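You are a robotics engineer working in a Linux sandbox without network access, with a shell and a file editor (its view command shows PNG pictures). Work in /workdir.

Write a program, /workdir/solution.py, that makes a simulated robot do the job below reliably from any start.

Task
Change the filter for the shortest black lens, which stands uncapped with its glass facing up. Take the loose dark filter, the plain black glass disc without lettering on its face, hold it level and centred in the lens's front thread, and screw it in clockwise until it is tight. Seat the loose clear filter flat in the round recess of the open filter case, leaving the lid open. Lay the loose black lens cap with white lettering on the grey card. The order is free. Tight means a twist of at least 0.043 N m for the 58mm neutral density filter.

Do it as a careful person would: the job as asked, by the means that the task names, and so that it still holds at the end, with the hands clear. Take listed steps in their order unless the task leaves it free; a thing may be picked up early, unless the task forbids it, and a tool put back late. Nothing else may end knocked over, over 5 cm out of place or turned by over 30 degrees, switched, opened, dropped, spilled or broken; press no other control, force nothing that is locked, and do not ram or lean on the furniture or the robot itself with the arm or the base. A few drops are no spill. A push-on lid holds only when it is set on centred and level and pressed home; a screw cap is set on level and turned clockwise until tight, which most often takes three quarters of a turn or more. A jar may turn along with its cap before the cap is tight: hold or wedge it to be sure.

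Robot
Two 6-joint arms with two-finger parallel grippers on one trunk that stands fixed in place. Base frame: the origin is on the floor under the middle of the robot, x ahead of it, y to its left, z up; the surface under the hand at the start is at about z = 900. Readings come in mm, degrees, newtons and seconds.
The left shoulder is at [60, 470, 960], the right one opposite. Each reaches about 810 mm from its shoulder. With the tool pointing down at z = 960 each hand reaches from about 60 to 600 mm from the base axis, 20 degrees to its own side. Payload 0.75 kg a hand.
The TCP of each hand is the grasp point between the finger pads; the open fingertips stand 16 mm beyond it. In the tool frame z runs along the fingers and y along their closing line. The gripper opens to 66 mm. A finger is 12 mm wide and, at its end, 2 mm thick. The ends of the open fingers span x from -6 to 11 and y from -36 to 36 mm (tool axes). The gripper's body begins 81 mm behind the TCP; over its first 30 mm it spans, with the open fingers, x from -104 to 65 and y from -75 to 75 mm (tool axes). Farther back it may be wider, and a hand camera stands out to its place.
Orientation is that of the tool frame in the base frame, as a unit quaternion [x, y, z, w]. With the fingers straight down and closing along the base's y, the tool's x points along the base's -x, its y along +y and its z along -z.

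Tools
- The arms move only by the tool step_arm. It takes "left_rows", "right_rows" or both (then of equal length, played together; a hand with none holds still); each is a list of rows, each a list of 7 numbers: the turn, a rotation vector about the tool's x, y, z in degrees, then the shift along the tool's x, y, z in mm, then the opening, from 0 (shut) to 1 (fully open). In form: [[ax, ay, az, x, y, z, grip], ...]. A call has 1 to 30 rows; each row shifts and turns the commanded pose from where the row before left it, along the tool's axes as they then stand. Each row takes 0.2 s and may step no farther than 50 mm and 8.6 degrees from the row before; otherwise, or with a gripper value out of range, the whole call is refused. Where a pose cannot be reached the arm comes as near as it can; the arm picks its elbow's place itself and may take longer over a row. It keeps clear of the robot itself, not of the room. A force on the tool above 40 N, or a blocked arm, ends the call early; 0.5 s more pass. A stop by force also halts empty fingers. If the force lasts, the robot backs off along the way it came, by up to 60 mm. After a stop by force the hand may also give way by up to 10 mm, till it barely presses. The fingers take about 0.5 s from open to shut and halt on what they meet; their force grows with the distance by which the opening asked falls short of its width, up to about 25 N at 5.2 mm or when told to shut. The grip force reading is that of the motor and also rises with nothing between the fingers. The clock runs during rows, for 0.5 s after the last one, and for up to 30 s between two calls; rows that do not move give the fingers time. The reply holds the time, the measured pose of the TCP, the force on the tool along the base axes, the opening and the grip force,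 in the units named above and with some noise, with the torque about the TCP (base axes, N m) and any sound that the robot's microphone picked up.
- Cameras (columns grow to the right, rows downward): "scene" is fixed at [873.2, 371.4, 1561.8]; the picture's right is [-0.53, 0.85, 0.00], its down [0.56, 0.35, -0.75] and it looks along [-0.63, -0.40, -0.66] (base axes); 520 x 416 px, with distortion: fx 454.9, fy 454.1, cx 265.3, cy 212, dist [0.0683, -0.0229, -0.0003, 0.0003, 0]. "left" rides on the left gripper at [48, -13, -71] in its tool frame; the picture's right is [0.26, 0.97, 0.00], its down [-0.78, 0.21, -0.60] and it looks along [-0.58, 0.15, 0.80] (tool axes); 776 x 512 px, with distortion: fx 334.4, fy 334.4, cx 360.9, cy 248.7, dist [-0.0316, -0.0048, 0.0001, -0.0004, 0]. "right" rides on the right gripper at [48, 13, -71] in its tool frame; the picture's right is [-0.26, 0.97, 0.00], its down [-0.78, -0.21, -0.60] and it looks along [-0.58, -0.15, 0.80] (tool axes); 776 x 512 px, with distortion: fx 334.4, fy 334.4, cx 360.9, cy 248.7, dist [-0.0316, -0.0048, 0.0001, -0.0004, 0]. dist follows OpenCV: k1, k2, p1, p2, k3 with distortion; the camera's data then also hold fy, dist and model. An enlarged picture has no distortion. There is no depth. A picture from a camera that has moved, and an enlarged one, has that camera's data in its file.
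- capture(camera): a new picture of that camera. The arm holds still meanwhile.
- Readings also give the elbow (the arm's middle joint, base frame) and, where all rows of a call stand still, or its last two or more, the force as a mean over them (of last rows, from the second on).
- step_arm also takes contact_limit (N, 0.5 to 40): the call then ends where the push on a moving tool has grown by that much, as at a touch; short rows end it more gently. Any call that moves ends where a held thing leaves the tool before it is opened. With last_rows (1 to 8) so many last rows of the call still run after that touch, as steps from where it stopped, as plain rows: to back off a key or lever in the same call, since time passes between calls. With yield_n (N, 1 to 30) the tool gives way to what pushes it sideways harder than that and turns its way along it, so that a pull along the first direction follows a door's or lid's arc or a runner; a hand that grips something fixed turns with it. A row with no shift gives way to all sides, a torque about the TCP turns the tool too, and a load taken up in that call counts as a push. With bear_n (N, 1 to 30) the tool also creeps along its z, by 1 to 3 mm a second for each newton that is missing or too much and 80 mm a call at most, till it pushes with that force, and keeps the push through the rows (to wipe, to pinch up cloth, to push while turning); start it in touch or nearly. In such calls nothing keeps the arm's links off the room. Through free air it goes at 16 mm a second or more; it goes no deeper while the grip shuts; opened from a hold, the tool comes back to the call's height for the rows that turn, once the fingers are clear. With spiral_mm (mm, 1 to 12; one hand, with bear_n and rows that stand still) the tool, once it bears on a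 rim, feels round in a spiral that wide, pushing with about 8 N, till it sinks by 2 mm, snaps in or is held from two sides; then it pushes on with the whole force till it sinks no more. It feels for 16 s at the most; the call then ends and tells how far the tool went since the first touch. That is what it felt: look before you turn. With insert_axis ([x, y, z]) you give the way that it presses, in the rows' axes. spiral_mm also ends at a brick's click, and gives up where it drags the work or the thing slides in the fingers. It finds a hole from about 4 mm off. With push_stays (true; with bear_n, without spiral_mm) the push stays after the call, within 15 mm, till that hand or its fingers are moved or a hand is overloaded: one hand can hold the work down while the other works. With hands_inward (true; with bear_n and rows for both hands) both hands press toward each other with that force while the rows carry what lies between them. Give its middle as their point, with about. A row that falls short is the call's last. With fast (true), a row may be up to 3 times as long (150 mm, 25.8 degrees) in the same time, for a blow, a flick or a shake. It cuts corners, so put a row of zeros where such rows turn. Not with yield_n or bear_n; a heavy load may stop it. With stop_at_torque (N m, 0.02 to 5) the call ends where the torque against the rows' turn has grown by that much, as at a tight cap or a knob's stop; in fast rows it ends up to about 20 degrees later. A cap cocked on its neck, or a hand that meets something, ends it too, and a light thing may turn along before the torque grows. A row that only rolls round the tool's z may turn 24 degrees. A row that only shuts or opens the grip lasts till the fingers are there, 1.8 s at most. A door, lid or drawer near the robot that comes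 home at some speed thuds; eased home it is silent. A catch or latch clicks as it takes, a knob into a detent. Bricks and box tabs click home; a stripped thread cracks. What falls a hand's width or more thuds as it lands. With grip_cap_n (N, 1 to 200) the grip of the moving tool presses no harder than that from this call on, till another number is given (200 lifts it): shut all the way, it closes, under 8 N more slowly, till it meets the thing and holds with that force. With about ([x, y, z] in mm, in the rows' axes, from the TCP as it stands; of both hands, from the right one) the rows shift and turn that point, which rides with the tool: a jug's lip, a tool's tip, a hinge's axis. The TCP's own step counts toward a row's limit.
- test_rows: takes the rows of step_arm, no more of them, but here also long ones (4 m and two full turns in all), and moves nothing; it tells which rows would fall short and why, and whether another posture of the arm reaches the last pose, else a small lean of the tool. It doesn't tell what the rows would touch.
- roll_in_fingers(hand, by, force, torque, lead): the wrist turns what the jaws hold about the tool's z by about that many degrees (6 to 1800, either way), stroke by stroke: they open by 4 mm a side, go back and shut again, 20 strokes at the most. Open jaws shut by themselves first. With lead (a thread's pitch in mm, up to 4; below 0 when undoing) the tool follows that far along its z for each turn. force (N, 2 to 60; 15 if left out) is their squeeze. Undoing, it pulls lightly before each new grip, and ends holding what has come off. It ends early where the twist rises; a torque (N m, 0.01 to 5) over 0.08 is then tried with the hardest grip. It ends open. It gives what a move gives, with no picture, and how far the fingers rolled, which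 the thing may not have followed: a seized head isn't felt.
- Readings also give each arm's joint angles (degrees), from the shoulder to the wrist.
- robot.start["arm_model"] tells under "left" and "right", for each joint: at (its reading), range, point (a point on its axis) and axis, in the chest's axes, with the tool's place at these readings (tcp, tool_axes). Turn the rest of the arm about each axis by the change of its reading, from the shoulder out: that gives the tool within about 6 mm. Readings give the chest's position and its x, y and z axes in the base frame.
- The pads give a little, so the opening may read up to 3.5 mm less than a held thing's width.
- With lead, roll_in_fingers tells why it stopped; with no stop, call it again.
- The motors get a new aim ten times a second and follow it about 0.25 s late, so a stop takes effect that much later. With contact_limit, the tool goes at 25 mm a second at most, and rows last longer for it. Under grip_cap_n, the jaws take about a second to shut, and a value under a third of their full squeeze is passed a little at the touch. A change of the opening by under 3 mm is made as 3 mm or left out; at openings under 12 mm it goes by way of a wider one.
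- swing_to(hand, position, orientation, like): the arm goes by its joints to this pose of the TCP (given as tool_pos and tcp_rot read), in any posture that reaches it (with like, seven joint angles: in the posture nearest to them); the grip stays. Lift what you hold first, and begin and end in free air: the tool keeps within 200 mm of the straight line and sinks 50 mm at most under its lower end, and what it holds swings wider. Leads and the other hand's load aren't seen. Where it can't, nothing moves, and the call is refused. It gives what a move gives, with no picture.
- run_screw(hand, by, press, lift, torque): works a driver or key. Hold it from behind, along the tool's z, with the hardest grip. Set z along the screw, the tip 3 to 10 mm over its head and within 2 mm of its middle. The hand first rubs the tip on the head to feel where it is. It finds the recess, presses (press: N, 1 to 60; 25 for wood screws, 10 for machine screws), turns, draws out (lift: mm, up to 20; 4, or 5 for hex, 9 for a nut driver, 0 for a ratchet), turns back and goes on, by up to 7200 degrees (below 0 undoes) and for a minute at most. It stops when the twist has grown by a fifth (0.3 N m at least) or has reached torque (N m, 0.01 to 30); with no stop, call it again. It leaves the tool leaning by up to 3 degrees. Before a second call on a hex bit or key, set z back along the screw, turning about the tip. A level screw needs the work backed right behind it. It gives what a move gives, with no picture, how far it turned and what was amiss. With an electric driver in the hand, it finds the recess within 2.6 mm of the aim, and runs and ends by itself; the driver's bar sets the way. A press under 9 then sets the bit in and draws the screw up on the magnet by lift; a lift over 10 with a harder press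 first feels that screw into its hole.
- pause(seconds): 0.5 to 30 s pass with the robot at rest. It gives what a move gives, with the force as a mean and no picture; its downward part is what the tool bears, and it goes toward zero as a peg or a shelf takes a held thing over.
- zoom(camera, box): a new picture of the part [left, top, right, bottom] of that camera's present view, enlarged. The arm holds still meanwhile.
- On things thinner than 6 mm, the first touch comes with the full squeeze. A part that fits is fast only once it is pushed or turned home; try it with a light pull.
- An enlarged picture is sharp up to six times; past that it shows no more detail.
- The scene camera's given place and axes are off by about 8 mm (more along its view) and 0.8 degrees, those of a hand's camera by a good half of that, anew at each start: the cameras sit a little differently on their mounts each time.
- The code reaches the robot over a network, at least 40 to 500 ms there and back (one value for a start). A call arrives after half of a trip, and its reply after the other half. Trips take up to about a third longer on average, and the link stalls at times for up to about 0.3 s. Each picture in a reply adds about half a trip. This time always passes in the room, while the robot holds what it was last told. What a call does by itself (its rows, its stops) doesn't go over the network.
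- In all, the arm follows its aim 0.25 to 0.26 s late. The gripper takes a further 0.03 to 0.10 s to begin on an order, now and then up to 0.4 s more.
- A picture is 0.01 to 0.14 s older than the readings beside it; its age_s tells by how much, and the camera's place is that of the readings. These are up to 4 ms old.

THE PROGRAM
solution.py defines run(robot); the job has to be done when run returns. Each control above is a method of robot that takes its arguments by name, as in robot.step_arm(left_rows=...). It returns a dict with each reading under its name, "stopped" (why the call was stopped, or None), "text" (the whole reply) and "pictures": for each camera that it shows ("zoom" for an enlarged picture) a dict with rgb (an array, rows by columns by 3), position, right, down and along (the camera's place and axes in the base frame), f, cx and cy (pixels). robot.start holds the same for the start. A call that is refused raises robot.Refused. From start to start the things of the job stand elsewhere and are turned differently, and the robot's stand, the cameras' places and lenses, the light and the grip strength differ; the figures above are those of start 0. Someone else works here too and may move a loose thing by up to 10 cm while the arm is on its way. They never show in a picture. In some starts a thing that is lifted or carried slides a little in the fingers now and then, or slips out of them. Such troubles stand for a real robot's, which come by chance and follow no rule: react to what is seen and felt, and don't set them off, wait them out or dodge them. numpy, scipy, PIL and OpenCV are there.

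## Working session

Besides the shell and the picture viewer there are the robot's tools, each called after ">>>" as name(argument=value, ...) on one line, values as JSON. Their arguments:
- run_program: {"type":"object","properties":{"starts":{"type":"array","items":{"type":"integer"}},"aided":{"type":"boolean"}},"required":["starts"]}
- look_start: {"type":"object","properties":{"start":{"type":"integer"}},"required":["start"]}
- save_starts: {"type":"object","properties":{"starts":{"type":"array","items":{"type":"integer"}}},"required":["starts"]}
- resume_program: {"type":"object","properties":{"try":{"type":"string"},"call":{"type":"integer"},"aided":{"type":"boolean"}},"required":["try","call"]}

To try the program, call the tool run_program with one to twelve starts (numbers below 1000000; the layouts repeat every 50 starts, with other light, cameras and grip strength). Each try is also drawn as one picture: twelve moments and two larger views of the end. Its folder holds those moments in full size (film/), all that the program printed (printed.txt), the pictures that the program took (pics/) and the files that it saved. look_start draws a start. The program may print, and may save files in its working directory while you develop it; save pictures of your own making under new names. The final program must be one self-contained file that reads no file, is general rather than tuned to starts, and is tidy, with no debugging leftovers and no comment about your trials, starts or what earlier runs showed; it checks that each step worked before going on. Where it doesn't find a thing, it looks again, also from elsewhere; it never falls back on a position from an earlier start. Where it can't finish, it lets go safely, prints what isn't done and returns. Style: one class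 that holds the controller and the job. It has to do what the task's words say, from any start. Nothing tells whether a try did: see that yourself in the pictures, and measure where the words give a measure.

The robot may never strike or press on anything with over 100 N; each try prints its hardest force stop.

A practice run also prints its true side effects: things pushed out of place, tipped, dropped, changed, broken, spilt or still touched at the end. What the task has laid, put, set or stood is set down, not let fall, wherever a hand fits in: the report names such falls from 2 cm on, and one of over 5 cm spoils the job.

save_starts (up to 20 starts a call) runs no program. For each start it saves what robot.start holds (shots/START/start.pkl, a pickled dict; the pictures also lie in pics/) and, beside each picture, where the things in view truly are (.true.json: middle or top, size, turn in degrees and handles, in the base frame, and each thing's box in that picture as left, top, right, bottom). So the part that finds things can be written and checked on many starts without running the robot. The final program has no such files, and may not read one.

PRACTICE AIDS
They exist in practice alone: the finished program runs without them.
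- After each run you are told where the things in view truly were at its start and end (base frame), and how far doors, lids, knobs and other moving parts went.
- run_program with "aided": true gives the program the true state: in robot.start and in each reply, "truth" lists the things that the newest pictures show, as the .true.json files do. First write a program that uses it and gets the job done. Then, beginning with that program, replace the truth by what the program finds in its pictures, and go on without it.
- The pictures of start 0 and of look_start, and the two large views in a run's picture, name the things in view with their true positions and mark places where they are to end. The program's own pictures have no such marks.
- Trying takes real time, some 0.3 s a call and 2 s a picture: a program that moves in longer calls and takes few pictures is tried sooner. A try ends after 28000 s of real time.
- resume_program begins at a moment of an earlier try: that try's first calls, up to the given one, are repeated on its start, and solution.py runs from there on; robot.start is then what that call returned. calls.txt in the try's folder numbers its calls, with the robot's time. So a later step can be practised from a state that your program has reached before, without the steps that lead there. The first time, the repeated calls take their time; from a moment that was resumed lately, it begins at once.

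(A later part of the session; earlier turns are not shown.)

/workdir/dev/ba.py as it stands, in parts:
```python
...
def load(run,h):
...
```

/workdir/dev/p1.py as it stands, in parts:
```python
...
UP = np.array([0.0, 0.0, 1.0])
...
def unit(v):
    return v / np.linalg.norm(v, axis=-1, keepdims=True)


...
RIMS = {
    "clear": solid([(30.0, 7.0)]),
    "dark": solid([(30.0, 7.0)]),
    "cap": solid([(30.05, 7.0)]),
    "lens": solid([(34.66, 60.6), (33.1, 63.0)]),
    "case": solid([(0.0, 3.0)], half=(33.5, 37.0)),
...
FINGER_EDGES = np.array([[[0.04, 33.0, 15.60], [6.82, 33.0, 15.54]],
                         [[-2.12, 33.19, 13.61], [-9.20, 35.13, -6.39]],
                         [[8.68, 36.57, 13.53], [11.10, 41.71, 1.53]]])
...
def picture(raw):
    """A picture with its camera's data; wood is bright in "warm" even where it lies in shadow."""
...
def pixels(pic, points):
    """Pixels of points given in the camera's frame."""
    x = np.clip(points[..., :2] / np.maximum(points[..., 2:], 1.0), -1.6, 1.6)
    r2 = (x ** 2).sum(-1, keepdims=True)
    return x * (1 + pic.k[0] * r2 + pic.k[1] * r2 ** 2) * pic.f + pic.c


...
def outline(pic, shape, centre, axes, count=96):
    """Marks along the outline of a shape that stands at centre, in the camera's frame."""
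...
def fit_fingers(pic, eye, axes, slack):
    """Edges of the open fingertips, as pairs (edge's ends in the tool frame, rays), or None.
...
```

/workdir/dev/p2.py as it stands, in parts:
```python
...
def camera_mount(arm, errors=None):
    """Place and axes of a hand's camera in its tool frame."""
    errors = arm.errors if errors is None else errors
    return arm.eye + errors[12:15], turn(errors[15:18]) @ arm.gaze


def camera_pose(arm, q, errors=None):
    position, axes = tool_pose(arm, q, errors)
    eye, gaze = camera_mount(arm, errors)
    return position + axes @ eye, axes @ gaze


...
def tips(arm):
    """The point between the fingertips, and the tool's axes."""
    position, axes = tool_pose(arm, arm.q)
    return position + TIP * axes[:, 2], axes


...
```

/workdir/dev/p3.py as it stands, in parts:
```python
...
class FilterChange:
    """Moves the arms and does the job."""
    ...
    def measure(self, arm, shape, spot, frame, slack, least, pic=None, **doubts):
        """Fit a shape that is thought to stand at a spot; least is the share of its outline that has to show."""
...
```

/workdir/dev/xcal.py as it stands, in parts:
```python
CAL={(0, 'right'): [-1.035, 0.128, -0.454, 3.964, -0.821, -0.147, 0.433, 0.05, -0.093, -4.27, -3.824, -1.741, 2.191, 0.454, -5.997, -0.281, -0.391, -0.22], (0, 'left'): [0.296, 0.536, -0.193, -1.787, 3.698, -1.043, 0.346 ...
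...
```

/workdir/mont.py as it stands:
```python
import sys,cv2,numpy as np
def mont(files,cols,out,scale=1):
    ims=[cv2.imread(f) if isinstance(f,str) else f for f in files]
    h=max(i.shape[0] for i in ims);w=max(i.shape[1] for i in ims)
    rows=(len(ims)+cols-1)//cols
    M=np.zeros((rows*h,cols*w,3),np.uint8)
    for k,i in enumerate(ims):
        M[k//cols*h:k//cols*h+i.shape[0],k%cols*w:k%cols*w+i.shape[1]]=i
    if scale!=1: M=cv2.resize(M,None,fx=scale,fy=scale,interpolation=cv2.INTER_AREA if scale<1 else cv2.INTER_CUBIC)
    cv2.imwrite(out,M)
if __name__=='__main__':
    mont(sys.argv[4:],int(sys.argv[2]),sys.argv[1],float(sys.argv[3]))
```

```bash
cd /workdir && ls runs/021_start0 runs/021_start0/pics | head -60; cat > dev/l1.py <<'E'
import pickle,sys,numpy as np
np.set_printoptions(suppress=True,linewidth=220,precision=2)
d=sys.argv[1]; a,b=int(sys.argv[2]),int(sys.argv[3]); hand=sys.argv[4] if len(sys.argv)>4 else 'right'
L=pickle.load(open(d+'/log.pkl','rb'))
for i in range(a,min(b+1,len(L))):
    n,k,o,x=L[i]
    rows=k.get(hand+'_rows') if k else None
    tr=x['truth'] if x else {}
    s=' '.join('%s%s/%s/%s/%s'%(m[0:2],t['centre'][:2],t['yaw'],t['tilt'],t['foot_top_z']) for m,t in tr.items() if m in sys.argv[5:])
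    print(i,n,'/'.join(x['tag'][-2:]) if x else '',len(rows) if rows else '',o.get('time_s'),o.get(hand+'_tool_pos'),o.get(hand+'_joint angles'),'F',o.get(hand+'_wrist_force'),'gap',o.get(hand+'_finger_gap'),(o.get('stopped') or '')[:60],s)
E
python3 dev/l1.py runs/021_start0 383 421 right dark lens
```

```text
runs/021_start0:
calls.txt
film
film.png
log.pkl
pics
printed.txt
solution.py
trace.txt

runs/021_start0/pics:
000_left.json
000_left.png
000_right.json
000_right.png
000_scene.json
000_scene.png
006_left.json
006_left.png
009_left.json
009_left.png
014_left.json
014_left.png
016_zoom.json
016_zoom.png
017_left.json
017_left.png
018_zoom.json
018_zoom.png
021_left.json
021_left.png
022_zoom.json
022_zoom.png
026_left.json
026_left.png
027_zoom.json
027_zoom.png
030_left.json
030_left.png
031_zoom.json
031_zoom.png
033_left.json
033_left.png
034_zoom.json
034_zoom.png
037_left.json
037_left.png
038_zoom.json
038_zoom.png
041_left.json
041_left.png
042_zoom.json
042_zoom.png
043_left.json
043_left.png
047_right.json
047_right.png
050_zoom.json
050_zoom.png
051_right.json
383 step_arm screw_in_dark/carry 3 811.2 [381.8, -123.1, 981.9] [49.1, 24.8, 0.0, 70.3, -4.5, 86.5, -165.0] F [1.7, 3.2, 6.0] gap 58.8  le[380.0, -120.0]/-90.0/0/[908.0, 963.0] da[377.0, -121.0]/57.0/1/[964.0, 972.0]
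384 step_arm screw_in_dark/touch_down 4 812.7 [381.7, -122.6, 980.2] [49.1, 24.8, 0.0, 70.7, -4.5, 86.0, -165.0] F [8.0, 8.7, 14.7] gap 58.8  le[380.0, -120.0]/-90.0/0/[908.0, 964.0] da[377.0, -121.0]/58.0/1/[963.0, 971.0]
385 step_arm screw_in_dark 3 813.9 [381.6, -122.7, 980.2] [49.1, 24.7, 0.0, 70.7, -4.5, 86.0, -165.0] F [7.2, 7.5, 14.3] gap 58.8  le[380.0, -120.0]/-90.0/0/[908.0, 963.0] da[377.0, -121.0]/58.0/1/[963.0, 971.0]
386 step_arm screw_in_dark/roll 30 814.9 [381.6, -122.6, 980.4] [49.0, 24.7, 0.0, 70.7, -4.4, 86.0, -162.2] F [-3.6, -2.7, -2.6] gap 58.8 stopped in row 2 (right hand): the torque grew by the amount le[378.0, -121.0]/-96.0/0/[909.0, 964.0] da[378.0, -121.0]/55.0/0/[963.0, 971.0]
387 step_arm screw_in_dark/release 5 816.5 [381.6, -122.6, 980.5] [49.0, 24.8, 0.0, 70.6, -4.4, 86.1, -162.3] F [-5.4, -6.3, -3.5] gap 66.0  le[378.0, -121.0]/-95.0/0/[908.0, 963.0] da[378.0, -121.0]/55.0/0/[963.0, 970.0]
388 step_arm screw_in_dark/roll 1 817.3 [381.6, -122.6, 980.6] [49.0, 24.8, 0.0, 70.6, -4.4, 86.1, -165.0] F [-1.1, -2.9, -2.1] gap 66.0  le[378.0, -121.0]/-95.0/0/[908.0, 963.0] da[378.0, -121.0]/55.0/0/[963.0, 970.0]
389 step_arm screw_in_dark 3 818.5 [382.3, -122.5, 974.8] [49.0, 25.5, 0.0, 70.5, -4.5, 86.1, -165.5] F [-13.1, -14.6, -4.7] gap 66.0  le[378.0, -121.0]/-95.0/0/[908.0, 963.0] da[378.0, -121.0]/55.0/0/[963.0, 970.0]
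390 step_arm screw_in_dark 5 820.1 [381.7, -123.3, 976.7] [49.0, 25.2, 0.0, 70.5, -4.5, 86.4, -165.1] F [4.6, 4.2, -5.2] gap 66.0  le[378.0, -121.0]/-95.0/0/[908.0, 963.0] da[378.0, -121.0]/55.0/0/[963.0, 970.0]
391 step_arm screw_in_dark 4 821.6 [382.4, -122.7, 978.6] [49.0, 25.0, 0.0, 70.5, -4.5, 86.2, -165.3] F [2.5, 1.7, -6.6] gap 66.0  le[378.0, -121.0]/-95.0/0/[908.0, 963.0] da[378.0, -121.0]/55.0/0/[963.0, 970.0]
392 step_arm screw_in_dark 3 822.8 [382.5, -122.4, 980.5] [49.0, 24.8, 0.0, 70.5, -4.5, 86.1, -165.0] F [6.9, 6.9, -3.9] gap 66.0  le[378.0, -121.0]/-95.0/0/[908.0, 963.0] da[378.0, -121.0]/55.0/0/[963.0, 970.0]
393 step_arm screw_in_dark 3 824.0 [382.4, -122.6, 978.5] [49.0, 25.1, 0.0, 70.4, -4.5, 86.2, -165.3] F [-5.0, -5.6, -0.5] gap 66.0  le[378.0, -121.0]/-95.0/0/[908.0, 963.0] da[378.0, -121.0]/55.0/0/[963.0, 970.0]
394 step_arm screw_in_dark 3 825.2 [382.0, -122.5, 980.6] [49.1, 24.8, 0.0, 70.5, -4.4, 86.1, -165.4] F [14.6, 16.0, 2.7] gap 66.0  le[378.0, -121.0]/-95.0/0/[908.0, 963.0] da[378.0, -121.0]/55.0/0/[963.0, 970.0]
395 step_arm screw_in_dark 3 826.4 [382.2, -122.5, 979.3] [49.0, 25.0, 0.0, 70.5, -4.5, 86.1, -164.9] F [-3.5, -3.4, 2.4] gap 66.0  le[378.0, -121.0]/-95.0/0/[908.0, 963.0] da[378.0, -121.0]/55.0/0/[963.0, 970.0]
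396 step_arm screw_in_dark/shut 8 828.6 [382.2, -122.4, 979.3] [49.1, 25.0, 0.0, 70.5, -4.5, 86.1, -165.2] F [1.2, 1.1, 0.2] gap 59.0  le[378.0, -121.0]/-95.0/0/[908.0, 963.0] da[378.0, -121.0]/55.0/0/[963.0, 970.0]
397 step_arm screw_in_dark 3 829.8 [382.5, -122.3, 979.0] [49.0, 25.0, 0.0, 70.5, -4.5, 86.0, -165.5] F [3.9, 4.8, 13.4] gap 59.0  le[378.0, -121.0]/-95.0/0/[908.0, 963.0] da[378.0, -120.0]/56.0/0/[963.0, 970.0]
398 step_arm screw_in_dark/roll 30 840.4 [382.0, -122.6, 978.3] [49.1, 25.0, 0.0, 70.6, -4.6, 86.1, 162.1] F [3.1, 5.2, 13.3] gap 58.8  le[377.0, -121.0]/-97.0/0/[908.0, 963.0] da[377.0, -121.0]/88.0/0/[962.0, 969.0]
399 step_arm screw_in_dark/release 5 842.1 [381.6, -122.6, 976.3] [49.1, 25.2, 0.0, 70.6, -4.6, 86.1, 161.8] F [-1.9, -1.7, -4.0] gap 66.0  le[377.0, -121.0]/-97.0/0/[908.0, 963.0] da[377.0, -121.0]/88.0/0/[962.0, 969.0]
400 step_arm screw_in_dark/roll 17 846.1 [381.6, -122.2, 976.7] [49.1, 25.2, 0.0, 70.6, -4.5, 86.0, -165.3] F [-2.5, -1.7, -4.4] gap 66.0  le[373.0, -122.0]/-84.0/0/[908.0, 964.0] da[373.0, -122.0]/102.0/0/[962.0, 969.0]
401 step_arm screw_in_dark 4 847.5 [381.5, -122.9, 978.9] [49.0, 25.0, 0.0, 70.5, -4.4, 86.3, -165.2] F [2.2, 3.1, -7.1] gap 66.0  le[373.0, -122.0]/-84.0/0/[908.0, 963.0] da[373.0, -122.0]/102.0/0/[962.0, 969.0]
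402 step_arm screw_in_dark 3 848.7 [382.2, -122.3, 979.9] [49.1, 25.0, 0.0, 70.3, -4.4, 86.3, -165.3] F [-6.4, -10.0, -5.0] gap 66.0  le[373.0, -122.0]/-84.0/0/[908.0, 963.0] da[373.0, -122.0]/102.0/0/[962.0, 969.0]
403 step_arm screw_in_dark/shut 8 850.9 [382.2, -122.0, 980.0] [49.1, 25.0, 0.0, 70.3, -4.4, 86.3, -165.7] F [1.7, 1.3, -0.3] gap 58.5  le[374.0, -123.0]/-83.0/0/[908.0, 964.0] da[374.0, -123.0]/102.0/0/[962.0, 969.0]
404 step_arm screw_in_dark 3 852.1 [382.3, -122.1, 979.8] [49.1, 25.0, 0.0, 70.4, -4.4, 86.2, -166.1] F [3.9, 3.6, 13.6] gap 58.5  le[374.0, -123.0]/-83.0/0/[908.0, 963.0] da[374.0, -123.0]/102.0/0/[962.0, 969.0]
405 step_arm screw_in_dark/roll 30 864.4 [382.1, -121.8, 978.7] [49.1, 25.1, 0.0, 70.4, -4.5, 86.1, 161.3] F [-0.5, -1.3, 8.6] gap 58.5  le[376.0, -124.0]/-85.0/0/[908.0, 964.0] da[376.0, -124.0]/135.0/0/[961.0, 969.0]
406 step_arm screw_in_dark/release 5 866.0 [381.9, -122.0, 977.3] [49.1, 25.2, 0.0, 70.5, -4.5, 86.0, 161.0] F [2.2, 2.0, 0.5] gap 66.0  le[376.0, -124.0]/-85.0/0/[908.0, 963.0] da[376.0, -124.0]/135.0/0/[962.0, 969.0]
407 step_arm screw_in_dark/roll 17 870.0 [382.7, -122.4, 977.8] [49.0, 25.2, 0.0, 70.5, -4.6, 86.1, -165.6] F [5.3, 5.1, 1.3] gap 66.0  le[363.0, -56.0]/-45.0/0/[908.0, 963.0] da[363.0, -56.0]/-165.0/0/[962.0, 969.0]
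408 step_arm screw_in_dark 3 871.2 [382.5, -122.4, 979.5] [49.0, 25.0, 0.0, 70.3, -4.5, 86.3, -165.1] F [6.0, 6.3, -4.1] gap 66.0  le[363.0, -56.0]/-45.0/0/[908.0, 963.0] da[363.0, -56.0]/-166.0/0/[962.0, 969.0]
409 step_arm screw_in_dark/shut 8 873.5 [382.5, -122.5, 979.9] [49.0, 25.0, 0.0, 70.3, -4.5, 86.3, -165.6] F [-0.5, 0.4, -0.2] gap 0.0  le[363.0, -56.0]/-45.0/0/[908.0, 963.0] da[363.0, -56.0]/-166.0/0/[962.0, 969.0]
410 step_arm release 5 875.1 [382.5, -122.4, 980.0] [49.0, 25.0, 0.0, 70.3, -4.5, 86.3, -165.9] F [0.6, 1.2, -0.3] gap 66.0  le[363.0, -56.0]/-45.0/0/[908.0, 963.0] da[363.0, -56.0]/-166.0/0/[962.0, 969.0]
411 step_arm  6 876.9 [381.5, -121.5, 1016.9] [49.2, 25.1, 0.0, 63.1, -4.5, 93.8, -166.4] F [-13.1, -16.4, -7.5] gap 66.0  le[363.0, -56.0]/-45.0/0/[908.0, 963.0] da[363.0, -56.0]/-166.0/0/[962.0, 969.0]
412 step_arm screw_in_dark 30 883.5 [291.7, -163.1, 1089.4] [55.2, 6.0, 0.0, 77.0, -4.5, 98.1, 12.7] F [9.9, 14.0, 4.9] gap 66.0  le[363.0, -56.0]/-45.0/0/[908.0, 963.0] da[363.0, -56.0]/-166.0/0/[962.0, 969.0]
413 step_arm screw_in_dark 13 886.7 [269.7, -174.4, 1106.3] [56.9, 2.0, 0.0, 78.9, -4.1, 100.2, 56.8] F [9.8, 13.3, 6.4] gap 66.0  le[363.0, -56.0]/-45.0/0/[908.0, 963.0] da[363.0, -56.0]/-166.0/0/[962.0, 969.0]
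414 capture screw_in_dark/look  None None None F None gap None  le[363.0, -56.0]/-45.0/0/[908.0, 963.0] da[363.0, -56.0]/-166.0/0/[962.0, 969.0]
415 step_arm screw_in_dark 14 890.4 [274.5, -364.7, 1108.1] [30.1, -21.8, 0.0, 102.9, -4.9, 99.4, 29.9] F [5.3, 4.2, 1.8] gap 66.0  le[363.0, -56.0]/-45.0/0/[908.0, 963.0] da[363.0, -56.0]/-166.0/0/[962.0, 969.0]
416 capture screw_in_dark/look  None None None F None gap None  le[363.0, -56.0]/-45.0/0/[908.0, 963.0] da[363.0, -56.0]/-166.0/0/[962.0, 969.0]
417 step_arm screw_in_dark 18 894.9 [422.9, -155.1, 1097.3] [42.6, 33.5, 0.0, 33.2, -4.4, 116.2, 22.5] F [-19.9, -19.5, -14.3] gap 66.0  le[363.0, -56.0]/-45.0/0/[908.0, 963.0] da[363.0, -56.0]/-166.0/0/[962.0, 969.0]
418 step_arm screw_in_dark 3 896.1 [423.6, -160.4, 1102.1] [42.1, 31.6, 0.0, 35.3, -4.4, 114.9, 22.1] F [22.5, 20.9, 14.2] gap 66.0  le[363.0, -56.0]/-45.0/0/[908.0, 963.0] da[363.0, -56.0]/-166.0/0/[962.0, 969.0]
419 capture screw_in_dark/look  None None None F None gap None  le[363.0, -56.0]/-45.0/0/[908.0, 963.0] da[363.0, -56.0]/-166.0/0/[962.0, 969.0]
420 step_arm screw_in_dark 19 900.9 [382.0, -274.5, 1104.1] [33.8, 4.8, 0.0, 75.8, -4.8, 100.5, -75.9] F [11.6, 9.0, 5.3] gap 66.0  le[363.0, -56.0]/-45.0/0/[908.0, 963.0] da[363.0, -56.0]/-166.0/0/[962.0, 969.0]
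421 capture screw_in_dark/look  None None None F None gap None  le[363.0, -56.0]/-45.0/0/[908.0, 963.0] da[363.0, -56.0]/-166.0/0/[962.0, 969.0]
```

View /workdir/runs/021_start0/film.png

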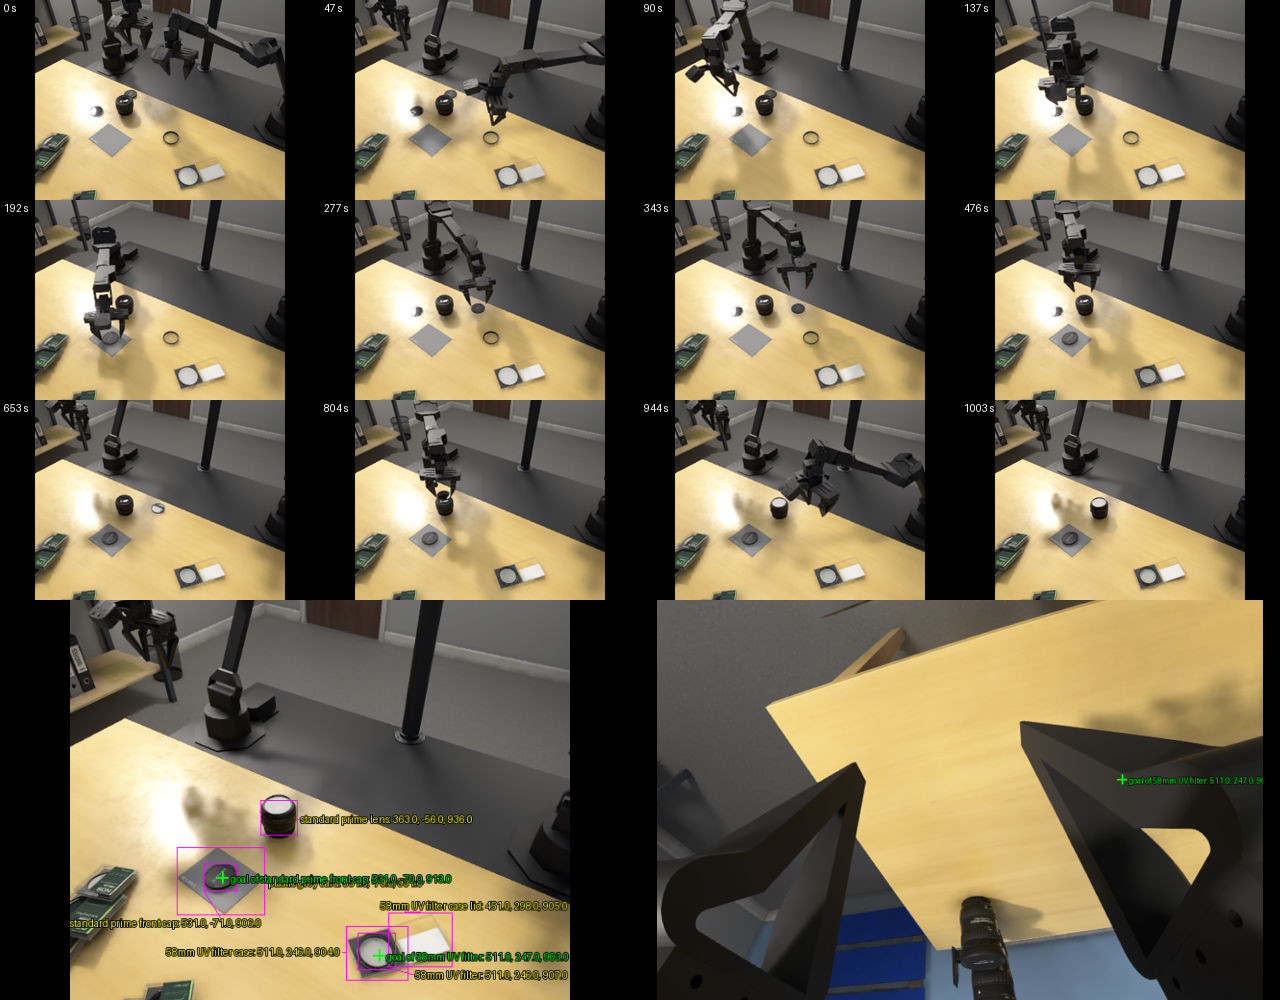

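```bash
cd /workdir && grep -n "zoom" runs/021_start0/calls.txt | tail -22 | cut -c1-120; ls runs/021_start0/pics | grep zoom.png | tail -22 | tr '\n' ' '; python3 dev/l1.py runs/021_start0 366 383 right dark lens
```

```text
61:61 114.1 s zoom
72:72 130.6 s zoom
83:83 149.1 s zoom
105:105 188.6 s zoom
145:145 276.8 s zoom
172:172 346.8 s zoom
206:206 410.7 s zoom
217:217 427.2 s zoom
220:220 434.8 s zoom
234:234 452.7 s zoom
246:246 480.9 s zoom
253:253 497.8 s zoom
263:263 517.9 s zoom
283:283 576.6 s zoom
291:291 592.0 s zoom
302:302 613.3 s zoom
320:320 669.9 s zoom
328:328 685.0 s zoom
341:341 708.9 s zoom
360:360 766.7 s zoom
367:367 780.7 s zoom
376:376 799.9 s zoom
076_zoom.png 089_zoom.png 102_zoom.png 128_zoom.png 175_zoom.png 206_zoom.png 243_zoom.png 255_zoom.png 258_zoom.png 273_zoom.png 286_zoom.png 293_zoom.png 304_zoom.png 326_zoom.png 335_zoom.png 346_zoom.png 366_zoom.png 374_zoom.png 388_zoom.png 409_zoom.png 416_zoom.png 425_zoom.png 366 step_arm screw_in_dark/pick 10 780.6 [299.3, -8.6, 937.7] [64.3, 36.8, 0.0, 58.5, -4.4, 86.7, 0.4] F [2.2, 4.5, 6.0] gap 66.0  le[380.0, -120.0]/-90.0/0/[908.0, 963.0] da[296.0, -8.0]/-93.0/0/[900.0, 907.0]
367 zoom pick/measure  None None None F None gap None  le[380.0, -120.0]/-90.0/0/[908.0, 963.0] da[296.0, -8.0]/-93.0/0/[900.0, 907.0]
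368 step_arm pick/grasp 9 783.2 [300.1, -8.9, 915.7] [64.2, 37.5, 0.0, 61.5, -4.5, 82.9, 0.5] F [0.4, 1.6, 4.3] gap 66.0  le[380.0, -120.0]/-90.0/0/[908.0, 963.0] da[296.0, -8.0]/-93.0/0/[900.0, 907.0]
369 step_arm pick/grasp 3 784.4 [300.4, -8.4, 915.2] [64.2, 37.5, 0.0, 61.5, -4.5, 82.7, 0.5] F [-0.7, -4.1, 1.7] gap 66.0  le[380.0, -120.0]/-90.0/0/[908.0, 963.0] da[296.0, -8.0]/-93.0/0/[900.0, 907.0]
370 step_arm pick/grasp 3 785.6 [300.4, -8.4, 915.1] [64.2, 37.6, 0.0, 61.5, -4.5, 82.7, 0.5] F [-1.4, -3.4, 2.1] gap 66.0  le[380.0, -120.0]/-90.0/0/[908.0, 963.0] da[296.0, -8.0]/-93.0/0/[900.0, 907.0]
371 step_arm pick/grasp 3 786.8 [300.2, -8.5, 916.3] [64.2, 37.6, 0.0, 61.2, -4.5, 83.1, 0.5] F [-10.1, -21.0, -3.2] gap 66.0  le[380.0, -120.0]/-90.0/0/[908.0, 963.0] da[296.0, -8.0]/-93.0/0/[900.0, 907.0]
372 step_arm grasp/shut 8 789.0 [300.0, -8.2, 916.5] [64.2, 37.6, 0.0, 61.2, -4.4, 83.1, 0.5] F [-1.8, -3.0, -3.5] gap 58.8  le[380.0, -120.0]/-90.0/0/[908.0, 963.0] da[295.0, -7.0]/-93.0/0/[900.0, 908.0]
373 step_arm screw_in_dark/pick 13 792.2 [298.3, -6.9, 1016.7] [64.4, 38.2, 0.0, 40.9, -4.3, 102.8, 0.4] F [-11.6, -25.7, -11.1] gap 58.8  le[380.0, -120.0]/-90.0/0/[908.0, 963.0] da[294.0, -7.0]/-93.0/1/[1000.0, 1008.0]
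374 step_arm screw_in_dark 30 799.0 [325.2, -162.7, 1022.0] [51.4, 9.6, 0.0, 85.1, -4.5, 86.0, -162.5] F [10.8, 14.8, 4.0] gap 58.8  le[380.0, -120.0]/-90.0/0/[908.0, 963.0] da[320.0, -160.0]/57.0/0/[1005.0, 1012.0]
375 step_arm screw_in_dark 1 799.8 [325.1, -163.0, 1022.0] [51.3, 9.6, 0.0, 85.1, -4.4, 86.0, -162.7] F [7.8, 12.7, 2.3] gap 58.8  le[380.0, -120.0]/-90.0/0/[908.0, 963.0] da[320.0, -161.0]/57.0/0/[1005.0, 1012.0]
376 zoom check_hold/measure  None None None F None gap None  le[380.0, -120.0]/-90.0/0/[908.0, 963.0] da[320.0, -161.0]/57.0/0/[1005.0, 1012.0]
377 step_arm screw_in_dark 7 802.0 [381.9, -121.7, 1015.6] [49.1, 25.0, 0.0, 63.5, -4.5, 93.4, -165.0] F [-13.9, -16.0, -8.0] gap 58.8  le[380.0, -120.0]/-90.0/0/[908.0, 963.0] da[377.0, -120.0]/57.0/1/[998.0, 1006.0]
378 step_arm screw_in_dark/carry 9 804.4 [381.8, -122.9, 995.9] [49.0, 24.9, 0.0, 67.5, -4.4, 89.6, -164.8] F [14.9, 17.7, 3.6] gap 58.8  le[380.0, -120.0]/-90.0/0/[908.0, 963.0] da[377.0, -121.0]/57.0/1/[978.0, 987.0]
379 step_arm screw_in_dark/carry 7 806.4 [380.9, -121.8, 980.6] [49.2, 24.8, 0.0, 70.6, -4.4, 86.1, -164.7] F [11.5, 12.2, 6.7] gap 58.8  le[380.0, -120.0]/-90.0/0/[908.0, 964.0] da[376.0, -120.0]/57.0/1/[963.0, 971.0]
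380 step_arm screw_in_dark/carry 3 807.6 [381.2, -123.1, 981.2] [49.1, 24.8, 0.0, 70.4, -4.4, 86.6, -164.7] F [-12.0, -13.0, -5.2] gap 58.8  le[380.0, -120.0]/-90.0/0/[908.0, 963.0] da[377.0, -121.0]/57.0/1/[963.0, 972.0]
381 step_arm screw_in_dark/carry 3 808.8 [381.9, -122.3, 983.2] [49.1, 24.9, 0.0, 69.8, -4.5, 86.9, -165.0] F [-5.5, -7.8, -7.1] gap 58.8  le[380.0, -120.0]/-90.0/0/[908.0, 963.0] da[378.0, -121.0]/57.0/1/[966.0, 974.0]
382 step_arm screw_in_dark/carry 3 810.0 [381.3, -123.0, 983.5] [49.1, 24.7, 0.0, 70.1, -4.4, 86.8, -165.0] F [15.6, 17.3, 3.7] gap 58.8  le[380.0, -120.0]/-90.0/0/[908.0, 963.0] da[377.0, -121.0]/57.0/1/[966.0, 974.0]
383 step_arm screw_in_dark/carry 3 811.2 [381.8, -123.1, 981.9] [49.1, 24.8, 0.0, 70.3, -4.5, 86.5, -165.0] F [1.7, 3.2, 6.0] gap 58.8  le[380.0, -120.0]/-90.0/0/[908.0, 963.0] da[377.0, -121.0]/57.0/1/[964.0, 972.0]
```

```bash
cd /workdir && P=runs/021_start0/pics; python3 mont.py v/m.png 3 0.6 $P/255_zoom.png $P/304_zoom.png $P/346_zoom.png $P/388_zoom.png $P/425_zoom.png $P/409_zoom.png $P/258_zoom.png $P/273_zoom.png $P/416_zoom.png
```

```text
(no output)
```

View /workdir/v/m.png

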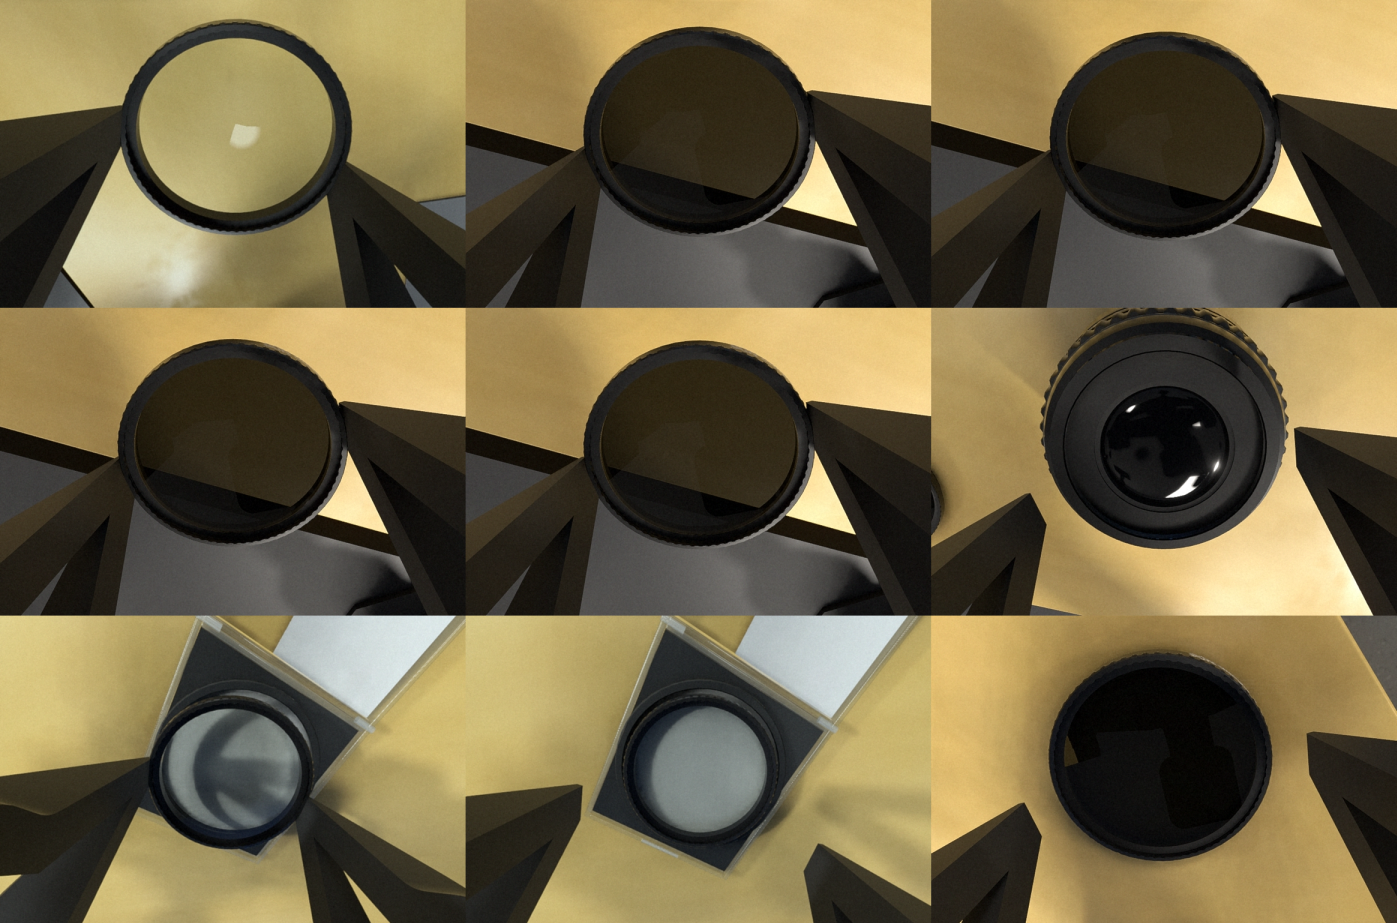

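```bash
cd /workdir && cat dev/xcal.py | head -30; cat > dev/rp.py <<'E'
import pickle,sys,numpy as np
exec(open('/workdir/dev/p1.py').read()+open('/workdir/dev/p2.py').read()+open('/workdir/dev/p3.py').read())
np.set_printoptions(suppress=True,linewidth=220,precision=2)
NM={'dark':'58mm neutral density filter','clear':'58mm UV filter','cap':'standard prime front cap','case':'58mm UV filter case','lens':'standard prime lens','card':'plastic grey card'}
def load(d): return pickle.load(open(d+'/log.pkl','rb'))
def state(L,i):
    """a job whose arms are as they were at call i (after it)"""
    class R: start=L[0][2]
    j=FilterChange(R)
    x=L[min(i+1,len(L)-1)][3]
    for a in j.arms:
        a.errors=L[i][3]['errors'][a.name]; a.q=x['q'][a.name]; a.calibrated=bool(np.any(a.errors))
    return j
def pic_of(L,i):
    o=L[i][2]['pictures']; return picture(list(o.values())[0]),list(o.values())[0]['rgb']
E
cat > dev/f1.py <<'E'
exec(open('/workdir/dev/rp.py').read())
L=load(sys.argv[1]); out=[]
for hand in ('left','right'):
    i=[i for i,l in enumerate(L) if l[0]=='zoom' and l[1]['camera']==hand][0]
    j=state(L,len(L)-2); arm=[a for a in j.arms if a.name==hand][0]
    pic,rgb=pic_of(L,i)
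    print(hand,i,L[i][1],arm.errors,'eye',arm.eye)
    f=fit_fingers(pic,arm.eye,arm.gaze,12)
    eye,gaze=camera_mount(arm)
    im=cv2.resize(rgb,None,fx=1,fy=1)[...,::-1].copy()
    ends,dirs=f
    planes=unit(np.cross(ends[:,0]-eye,ends[:,1]-ends[:,0]))
    r=(dirs@gaze.T*planes).sum(1)*pic.f[0]
    print(len(r),r.round(1))
    for e in np.vstack([FINGER_EDGES,FINGER_EDGES*[1,-1,1]]):
        uv=pixels(pic,(e-eye)@gaze); cv2.line(im,tuple((uv[0]*16).astype(int)),tuple((uv[1]*16).astype(int)),(0,0,255),1,cv2.LINE_AA,4)
    out.append(im)
cv2.imwrite('/workdir/v/m.png',np.hstack(out))
E
python3 dev/f1.py runs/021_start0
```

```text
CAL={(0, 'right'): [-1.035, 0.128, -0.454, 3.964, -0.821, -0.147, 0.433, 0.05, -0.093, -4.27, -3.824, -1.741, 2.191, 0.454, -5.997, -0.281, -0.391, -0.22], (0, 'left'): [0.296, 0.536, -0.193, -1.787, 3.698, -1.043, 0.346, -0.175, -0.027, 10.821, -3.099, 1.795, 1.42, 0.627, -4.521, -0.057, 0.13, -0.026], (2, 'right'): [1.205, 0.797, -0.633, -4.257, -0.285, 2.398, -0.267, -0.614, 0.108, -4.224, 3.862, -1.716, -5.163, 2.893, 3.462, -0.217, -0.549, -0.047], (2, 'left'): [-0.1, 0.03, 0.153, 0.054, -0.599, -2.32, 0.036, -0.242, 0.009, -2.136, -0.624, -0.382, -3.259, -0.071, -1.346, 0.141, -0.005, 0.292], (5, 'right'): [0.049, 0.262, 0.201, 0.008, 0.992, 2.388, 0.175, -0.232, 0.004, 3.925, -0.748, -0.364, -0.73, 0.494, -2.824, -0.233, 0.199, -0.206], (5, 'left'): [-0.116, 0.332, -0.028, 0.824, 2.549, 1.374, 0.026, -0.172, 0.01, 8.647, 1.788, 1.345, 2.919, 8.221, -0.808, 0.604, -0.174, -0.188], (39, 'right'): [-1.221, -0.179, 0.27, 3.888, -0.411, -3.068, -0.002, -0.048, -0.11, -0.707, -2.262, 0.253, 2.409, 4.73, -3.252, 0.178, -0.281, 0.316], (39, 'left'): [0.191, -0.143, 0.289, -1.014, 0.899, -1.904, 0.102, -0.017, -0.017, 3.371, -1.239, 0.338, -3.38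, 2.821, -2.9, 0.15, -0.036, 0.024]}
POS= {0: {'dark': [450.0, -220.0], 'clear': [405.0, 121.0], 'cap': [284.0, -168.0], 'case': [511.0, 247.0], 'lens': [380.0, -120.0], 'card': [530.0, -71.0]}, 2: {'dark': [500.0, -170.0], 'clear': [443.0, 137.0], 'cap': [422.0, -235.0], 'case': [473.0, 300.0], 'lens': [430.0, -70.0], 'card': [603.0, 124.0]}, 5: {'dark': [450.0, -120.0], 'clear': [383.0, 161.0], 'cap': [272.0, -144.0], 'case': [539.0, 259.0], 'lens': [380.0, -20.0], 'card': [514.0, 94.0]}, 39: {'dark': [450.0, -220.0], 'clear': [408.0, 113.0], 'cap': [375.0, -224.0], 'case': [430.0, 346.0], 'lens': [380.0, -120.0], 'card': [535.0, -65.0]}}
KEY= {(530.0, -71.0): 0, (603.0, 124.0): 2, (514.0, 94.0): 5, (535.0, -65.0): 39}
left 13 {'camera': 'left', 'box': [157, 79, 571, 353]} [-0.   -0.03  0.79 -1.57  2.99 -1.06  0.32 -0.31  0.    0.    0.    0.71  0.88  0.85 -5.31  0.16  0.65  0.04] eye [ 49.55 -13.24 -71.77]
72 [ 0.   0.1  0.1 -0.  -0.   0.1  0.1  0.1  0.1  0.1  0.1  0.1 -0.1 -0.1 -0.1 -0.1 -0.1 -0.1  0.  -0.   0.1 -0.   0.1  0.1 -0.3 -0.3 -0.3 -0.2 -0.2 -0.1 -0.1 -0.1 -0.   0.   0.   0.1 -0.3 -0.3 -0.2 -0.2 -0.3 -0.3 -0.3
 -0.4 -0.4 -0.3 -0.5 -0.5  0.4  0.2  0.3  0.2  0.2  0.  -0.1 -0.1 -0.3 -0.2 -0.4 -0.5  0.5  0.5  0.5  0.3  0.3  0.3  0.1  0.1  0.  -0.  -0.1 -0.1]
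right 40 {'camera': 'right', 'box': [152, 78, 568, 352]} [-0.   -0.35  0.62  4.04 -1.86 -0.35  0.34  0.25 -0.    0.   -0.    2.38  1.21  0.87 -6.2  -0.    0.29 -0.13] eye [ 49.44  12.53 -71.8 ]
72 [-0.2 -0.1 -0.  -0.   0.   0.1  0.1  0.1  0.2  0.3  0.3  0.3 -0.1 -0.1 -0.2  0.5 -0.1 -0.1 -0.1 -0.  -0.2 -0.2 -0.2 -0.2 -0.4 -0.3 -0.3 -0.2 -0.3 -0.2 -0.1 -0.  -0.   0.   0.1  0.1 -0.3 -0.3 -0.3 -0.3 -0.4 -0.3 -0.3
 -0.3 -0.3 -0.3 -0.2 -0.2  0.5  0.4  0.4  0.2  0.1  0.1 -0.  -0.2 -0.2 -0.4 -0.4 -0.5  0.5  0.5  0.5  0.4  0.4  0.3  0.3  0.2  0.2  0.1  0.   0. ]
```

View /workdir/v/m.png

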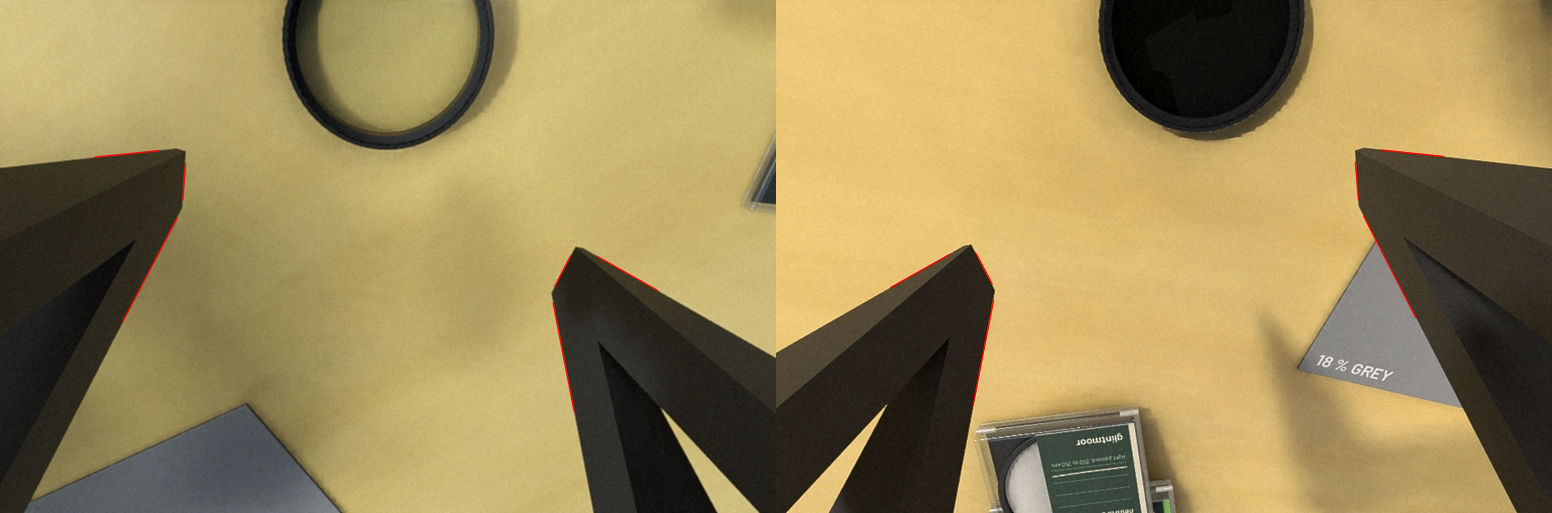

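```bash
cd /workdir && cat > dev/f2.py <<'E'
exec(open('/workdir/dev/rp.py').read())
exec(open('/workdir/dev/xcal.py').read())
L=load('runs/021_start0'); out=[]
def draw(im,pic,shape,fit,col):
    uv,_,_=outline(pic,shape,fit.centre,fit.axes)
    for p in uv: cv2.circle(im,tuple((p*16).astype(int)),20,col,-1,cv2.LINE_AA,4)
for i,name,spot,true in ((360,'lens',[374.8,-109.7,900],[380,-120,900]),(367,'dark',[289.7,1.5,900],[296,-8,900]),(253,'dark',[447.3,-208.4,900],[450,-220,900])):
    j=state(L,i); arm=j.arms[1]; pic,rgb=pic_of(L,i)
    fit=j.measure(arm,RIMS[name],np.array(spot,float),np.eye(3),3,0.5,pic,tilt=1.0,rise=1.0 if name=='lens' else 100)
    t,A=tips(arm)
    print(name,'est',fit.spot,'up',np.degrees(fit.up[:2]),'in tool',(fit.spot+UP*RIMS[name].height-t)@A,'tip',t)
    im=rgb[...,::-1].copy(); draw(im,pic,RIMS[name],fit,(0,0,255))
    arm.errors=np.array(CAL[0,'right'])
    t,A=tips(arm); print('   truecal tip',t,'tilt',np.degrees(A[:2,2]),'true in tool',(true+UP*RIMS[name].height-t)@A)
    eye,ax=camera_pose(arm,arm.q)
    draw(im,pic,RIMS[name],SimpleNamespace(centre=(true-eye)@ax,axes=ax.T),(0,255,0))
    out.append(im)
cv2.imwrite('/workdir/v/m.png',np.hstack(out[:2]))
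for i in (372,373,376,378,383,384,396,398):
    j=state(L,i); arm=j.arms[1]; t0,A0=tips(arm); arm.errors=np.array(CAL[0,'right']); t,A=tips(arm); tr=L[i][3]['truth']['dark']
    print(i,t0,t,np.degrees(A[:2,2]),tr['centre'],(np.array(tr['centre'])-t)@A)
E
python3 dev/f2.py
```

```text
lens est [ 374.32 -110.65  900.25] up [-0.33 -0.55] in tool [ 1.04  0.37 18.18] tip [ 373.3  -110.84  981.43]
   truecal tip [ 376.52 -120.75  980.58] tilt [-0.21 -0.57] true in tool [ 3.47  1.16 17.56]
dark est [289.05   1.7  900.32] up [-0.35  0.13] in tool [-0.33 -2.13 18.04] tip [287.02   2.34 925.36]
   truecal tip [292.52  -5.85 923.98] tilt [-0.04 -0.38] true in tool [ 0.22 -4.04 16.99]
dark est [ 446.18 -207.75  900.11] up [-0.11 -0.09] in tool [ 0.41 -0.11 20.11] tip [ 445.97 -207.38  927.22]
   truecal tip [ 448.01 -218.42  926.4 ] tilt [ 0.06 -0.13] true in tool [ 1.62 -1.9  19.4 ]
372 [288.97   1.72 904.42] [294.6   -6.33 903.  ] [ 0.01 -0.4 ] [295.0, -7.0, 904.0] [ 0.42 -0.66 -1.  ]
373 [ 288.21    2.92 1004.69] [ 293.02   -6.23 1003.22] [ 0.01 -0.29] [294.0, -7.0, 1004.0] [ 0.24 -1.23 -0.78]
376 [ 314.35 -153.2  1008.18] [ 316.94 -161.62 1007.63] [0.27 0.21] [320.0, -161.0, 1009.0] [ 2.91  1.16 -1.36]
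378 [ 373.87 -110.95  982.44] [ 377.08 -120.88  981.58] [-0.33 -0.44] [377.0, -121.0, 983.0] [-0.15  0.07 -1.42]
383 [ 373.86 -111.09  968.45] [ 377.21 -120.88  967.58] [ 0.02 -0.26] [377.0, -121.0, 968.0] [-0.24 -0.02 -0.42]
384 [ 373.76 -110.59  966.76] [ 377.15 -120.36  965.88] [ 0.13 -0.16] [377.0, -121.0, 967.0] [-0.47  0.46 -1.11]
396 [ 374.24 -110.41  965.85] [ 377.63 -120.2   964.97] [ 0.05 -0.27] [378.0, -121.0, 967.0] [-0.14  0.88 -2.03]
398 [ 374.01 -110.67  964.81] [ 377.41 -120.45  963.94] [ 0.04 -0.46] [377.0, -121.0, 966.0] [-0.69 -0.14 -2.06]
```

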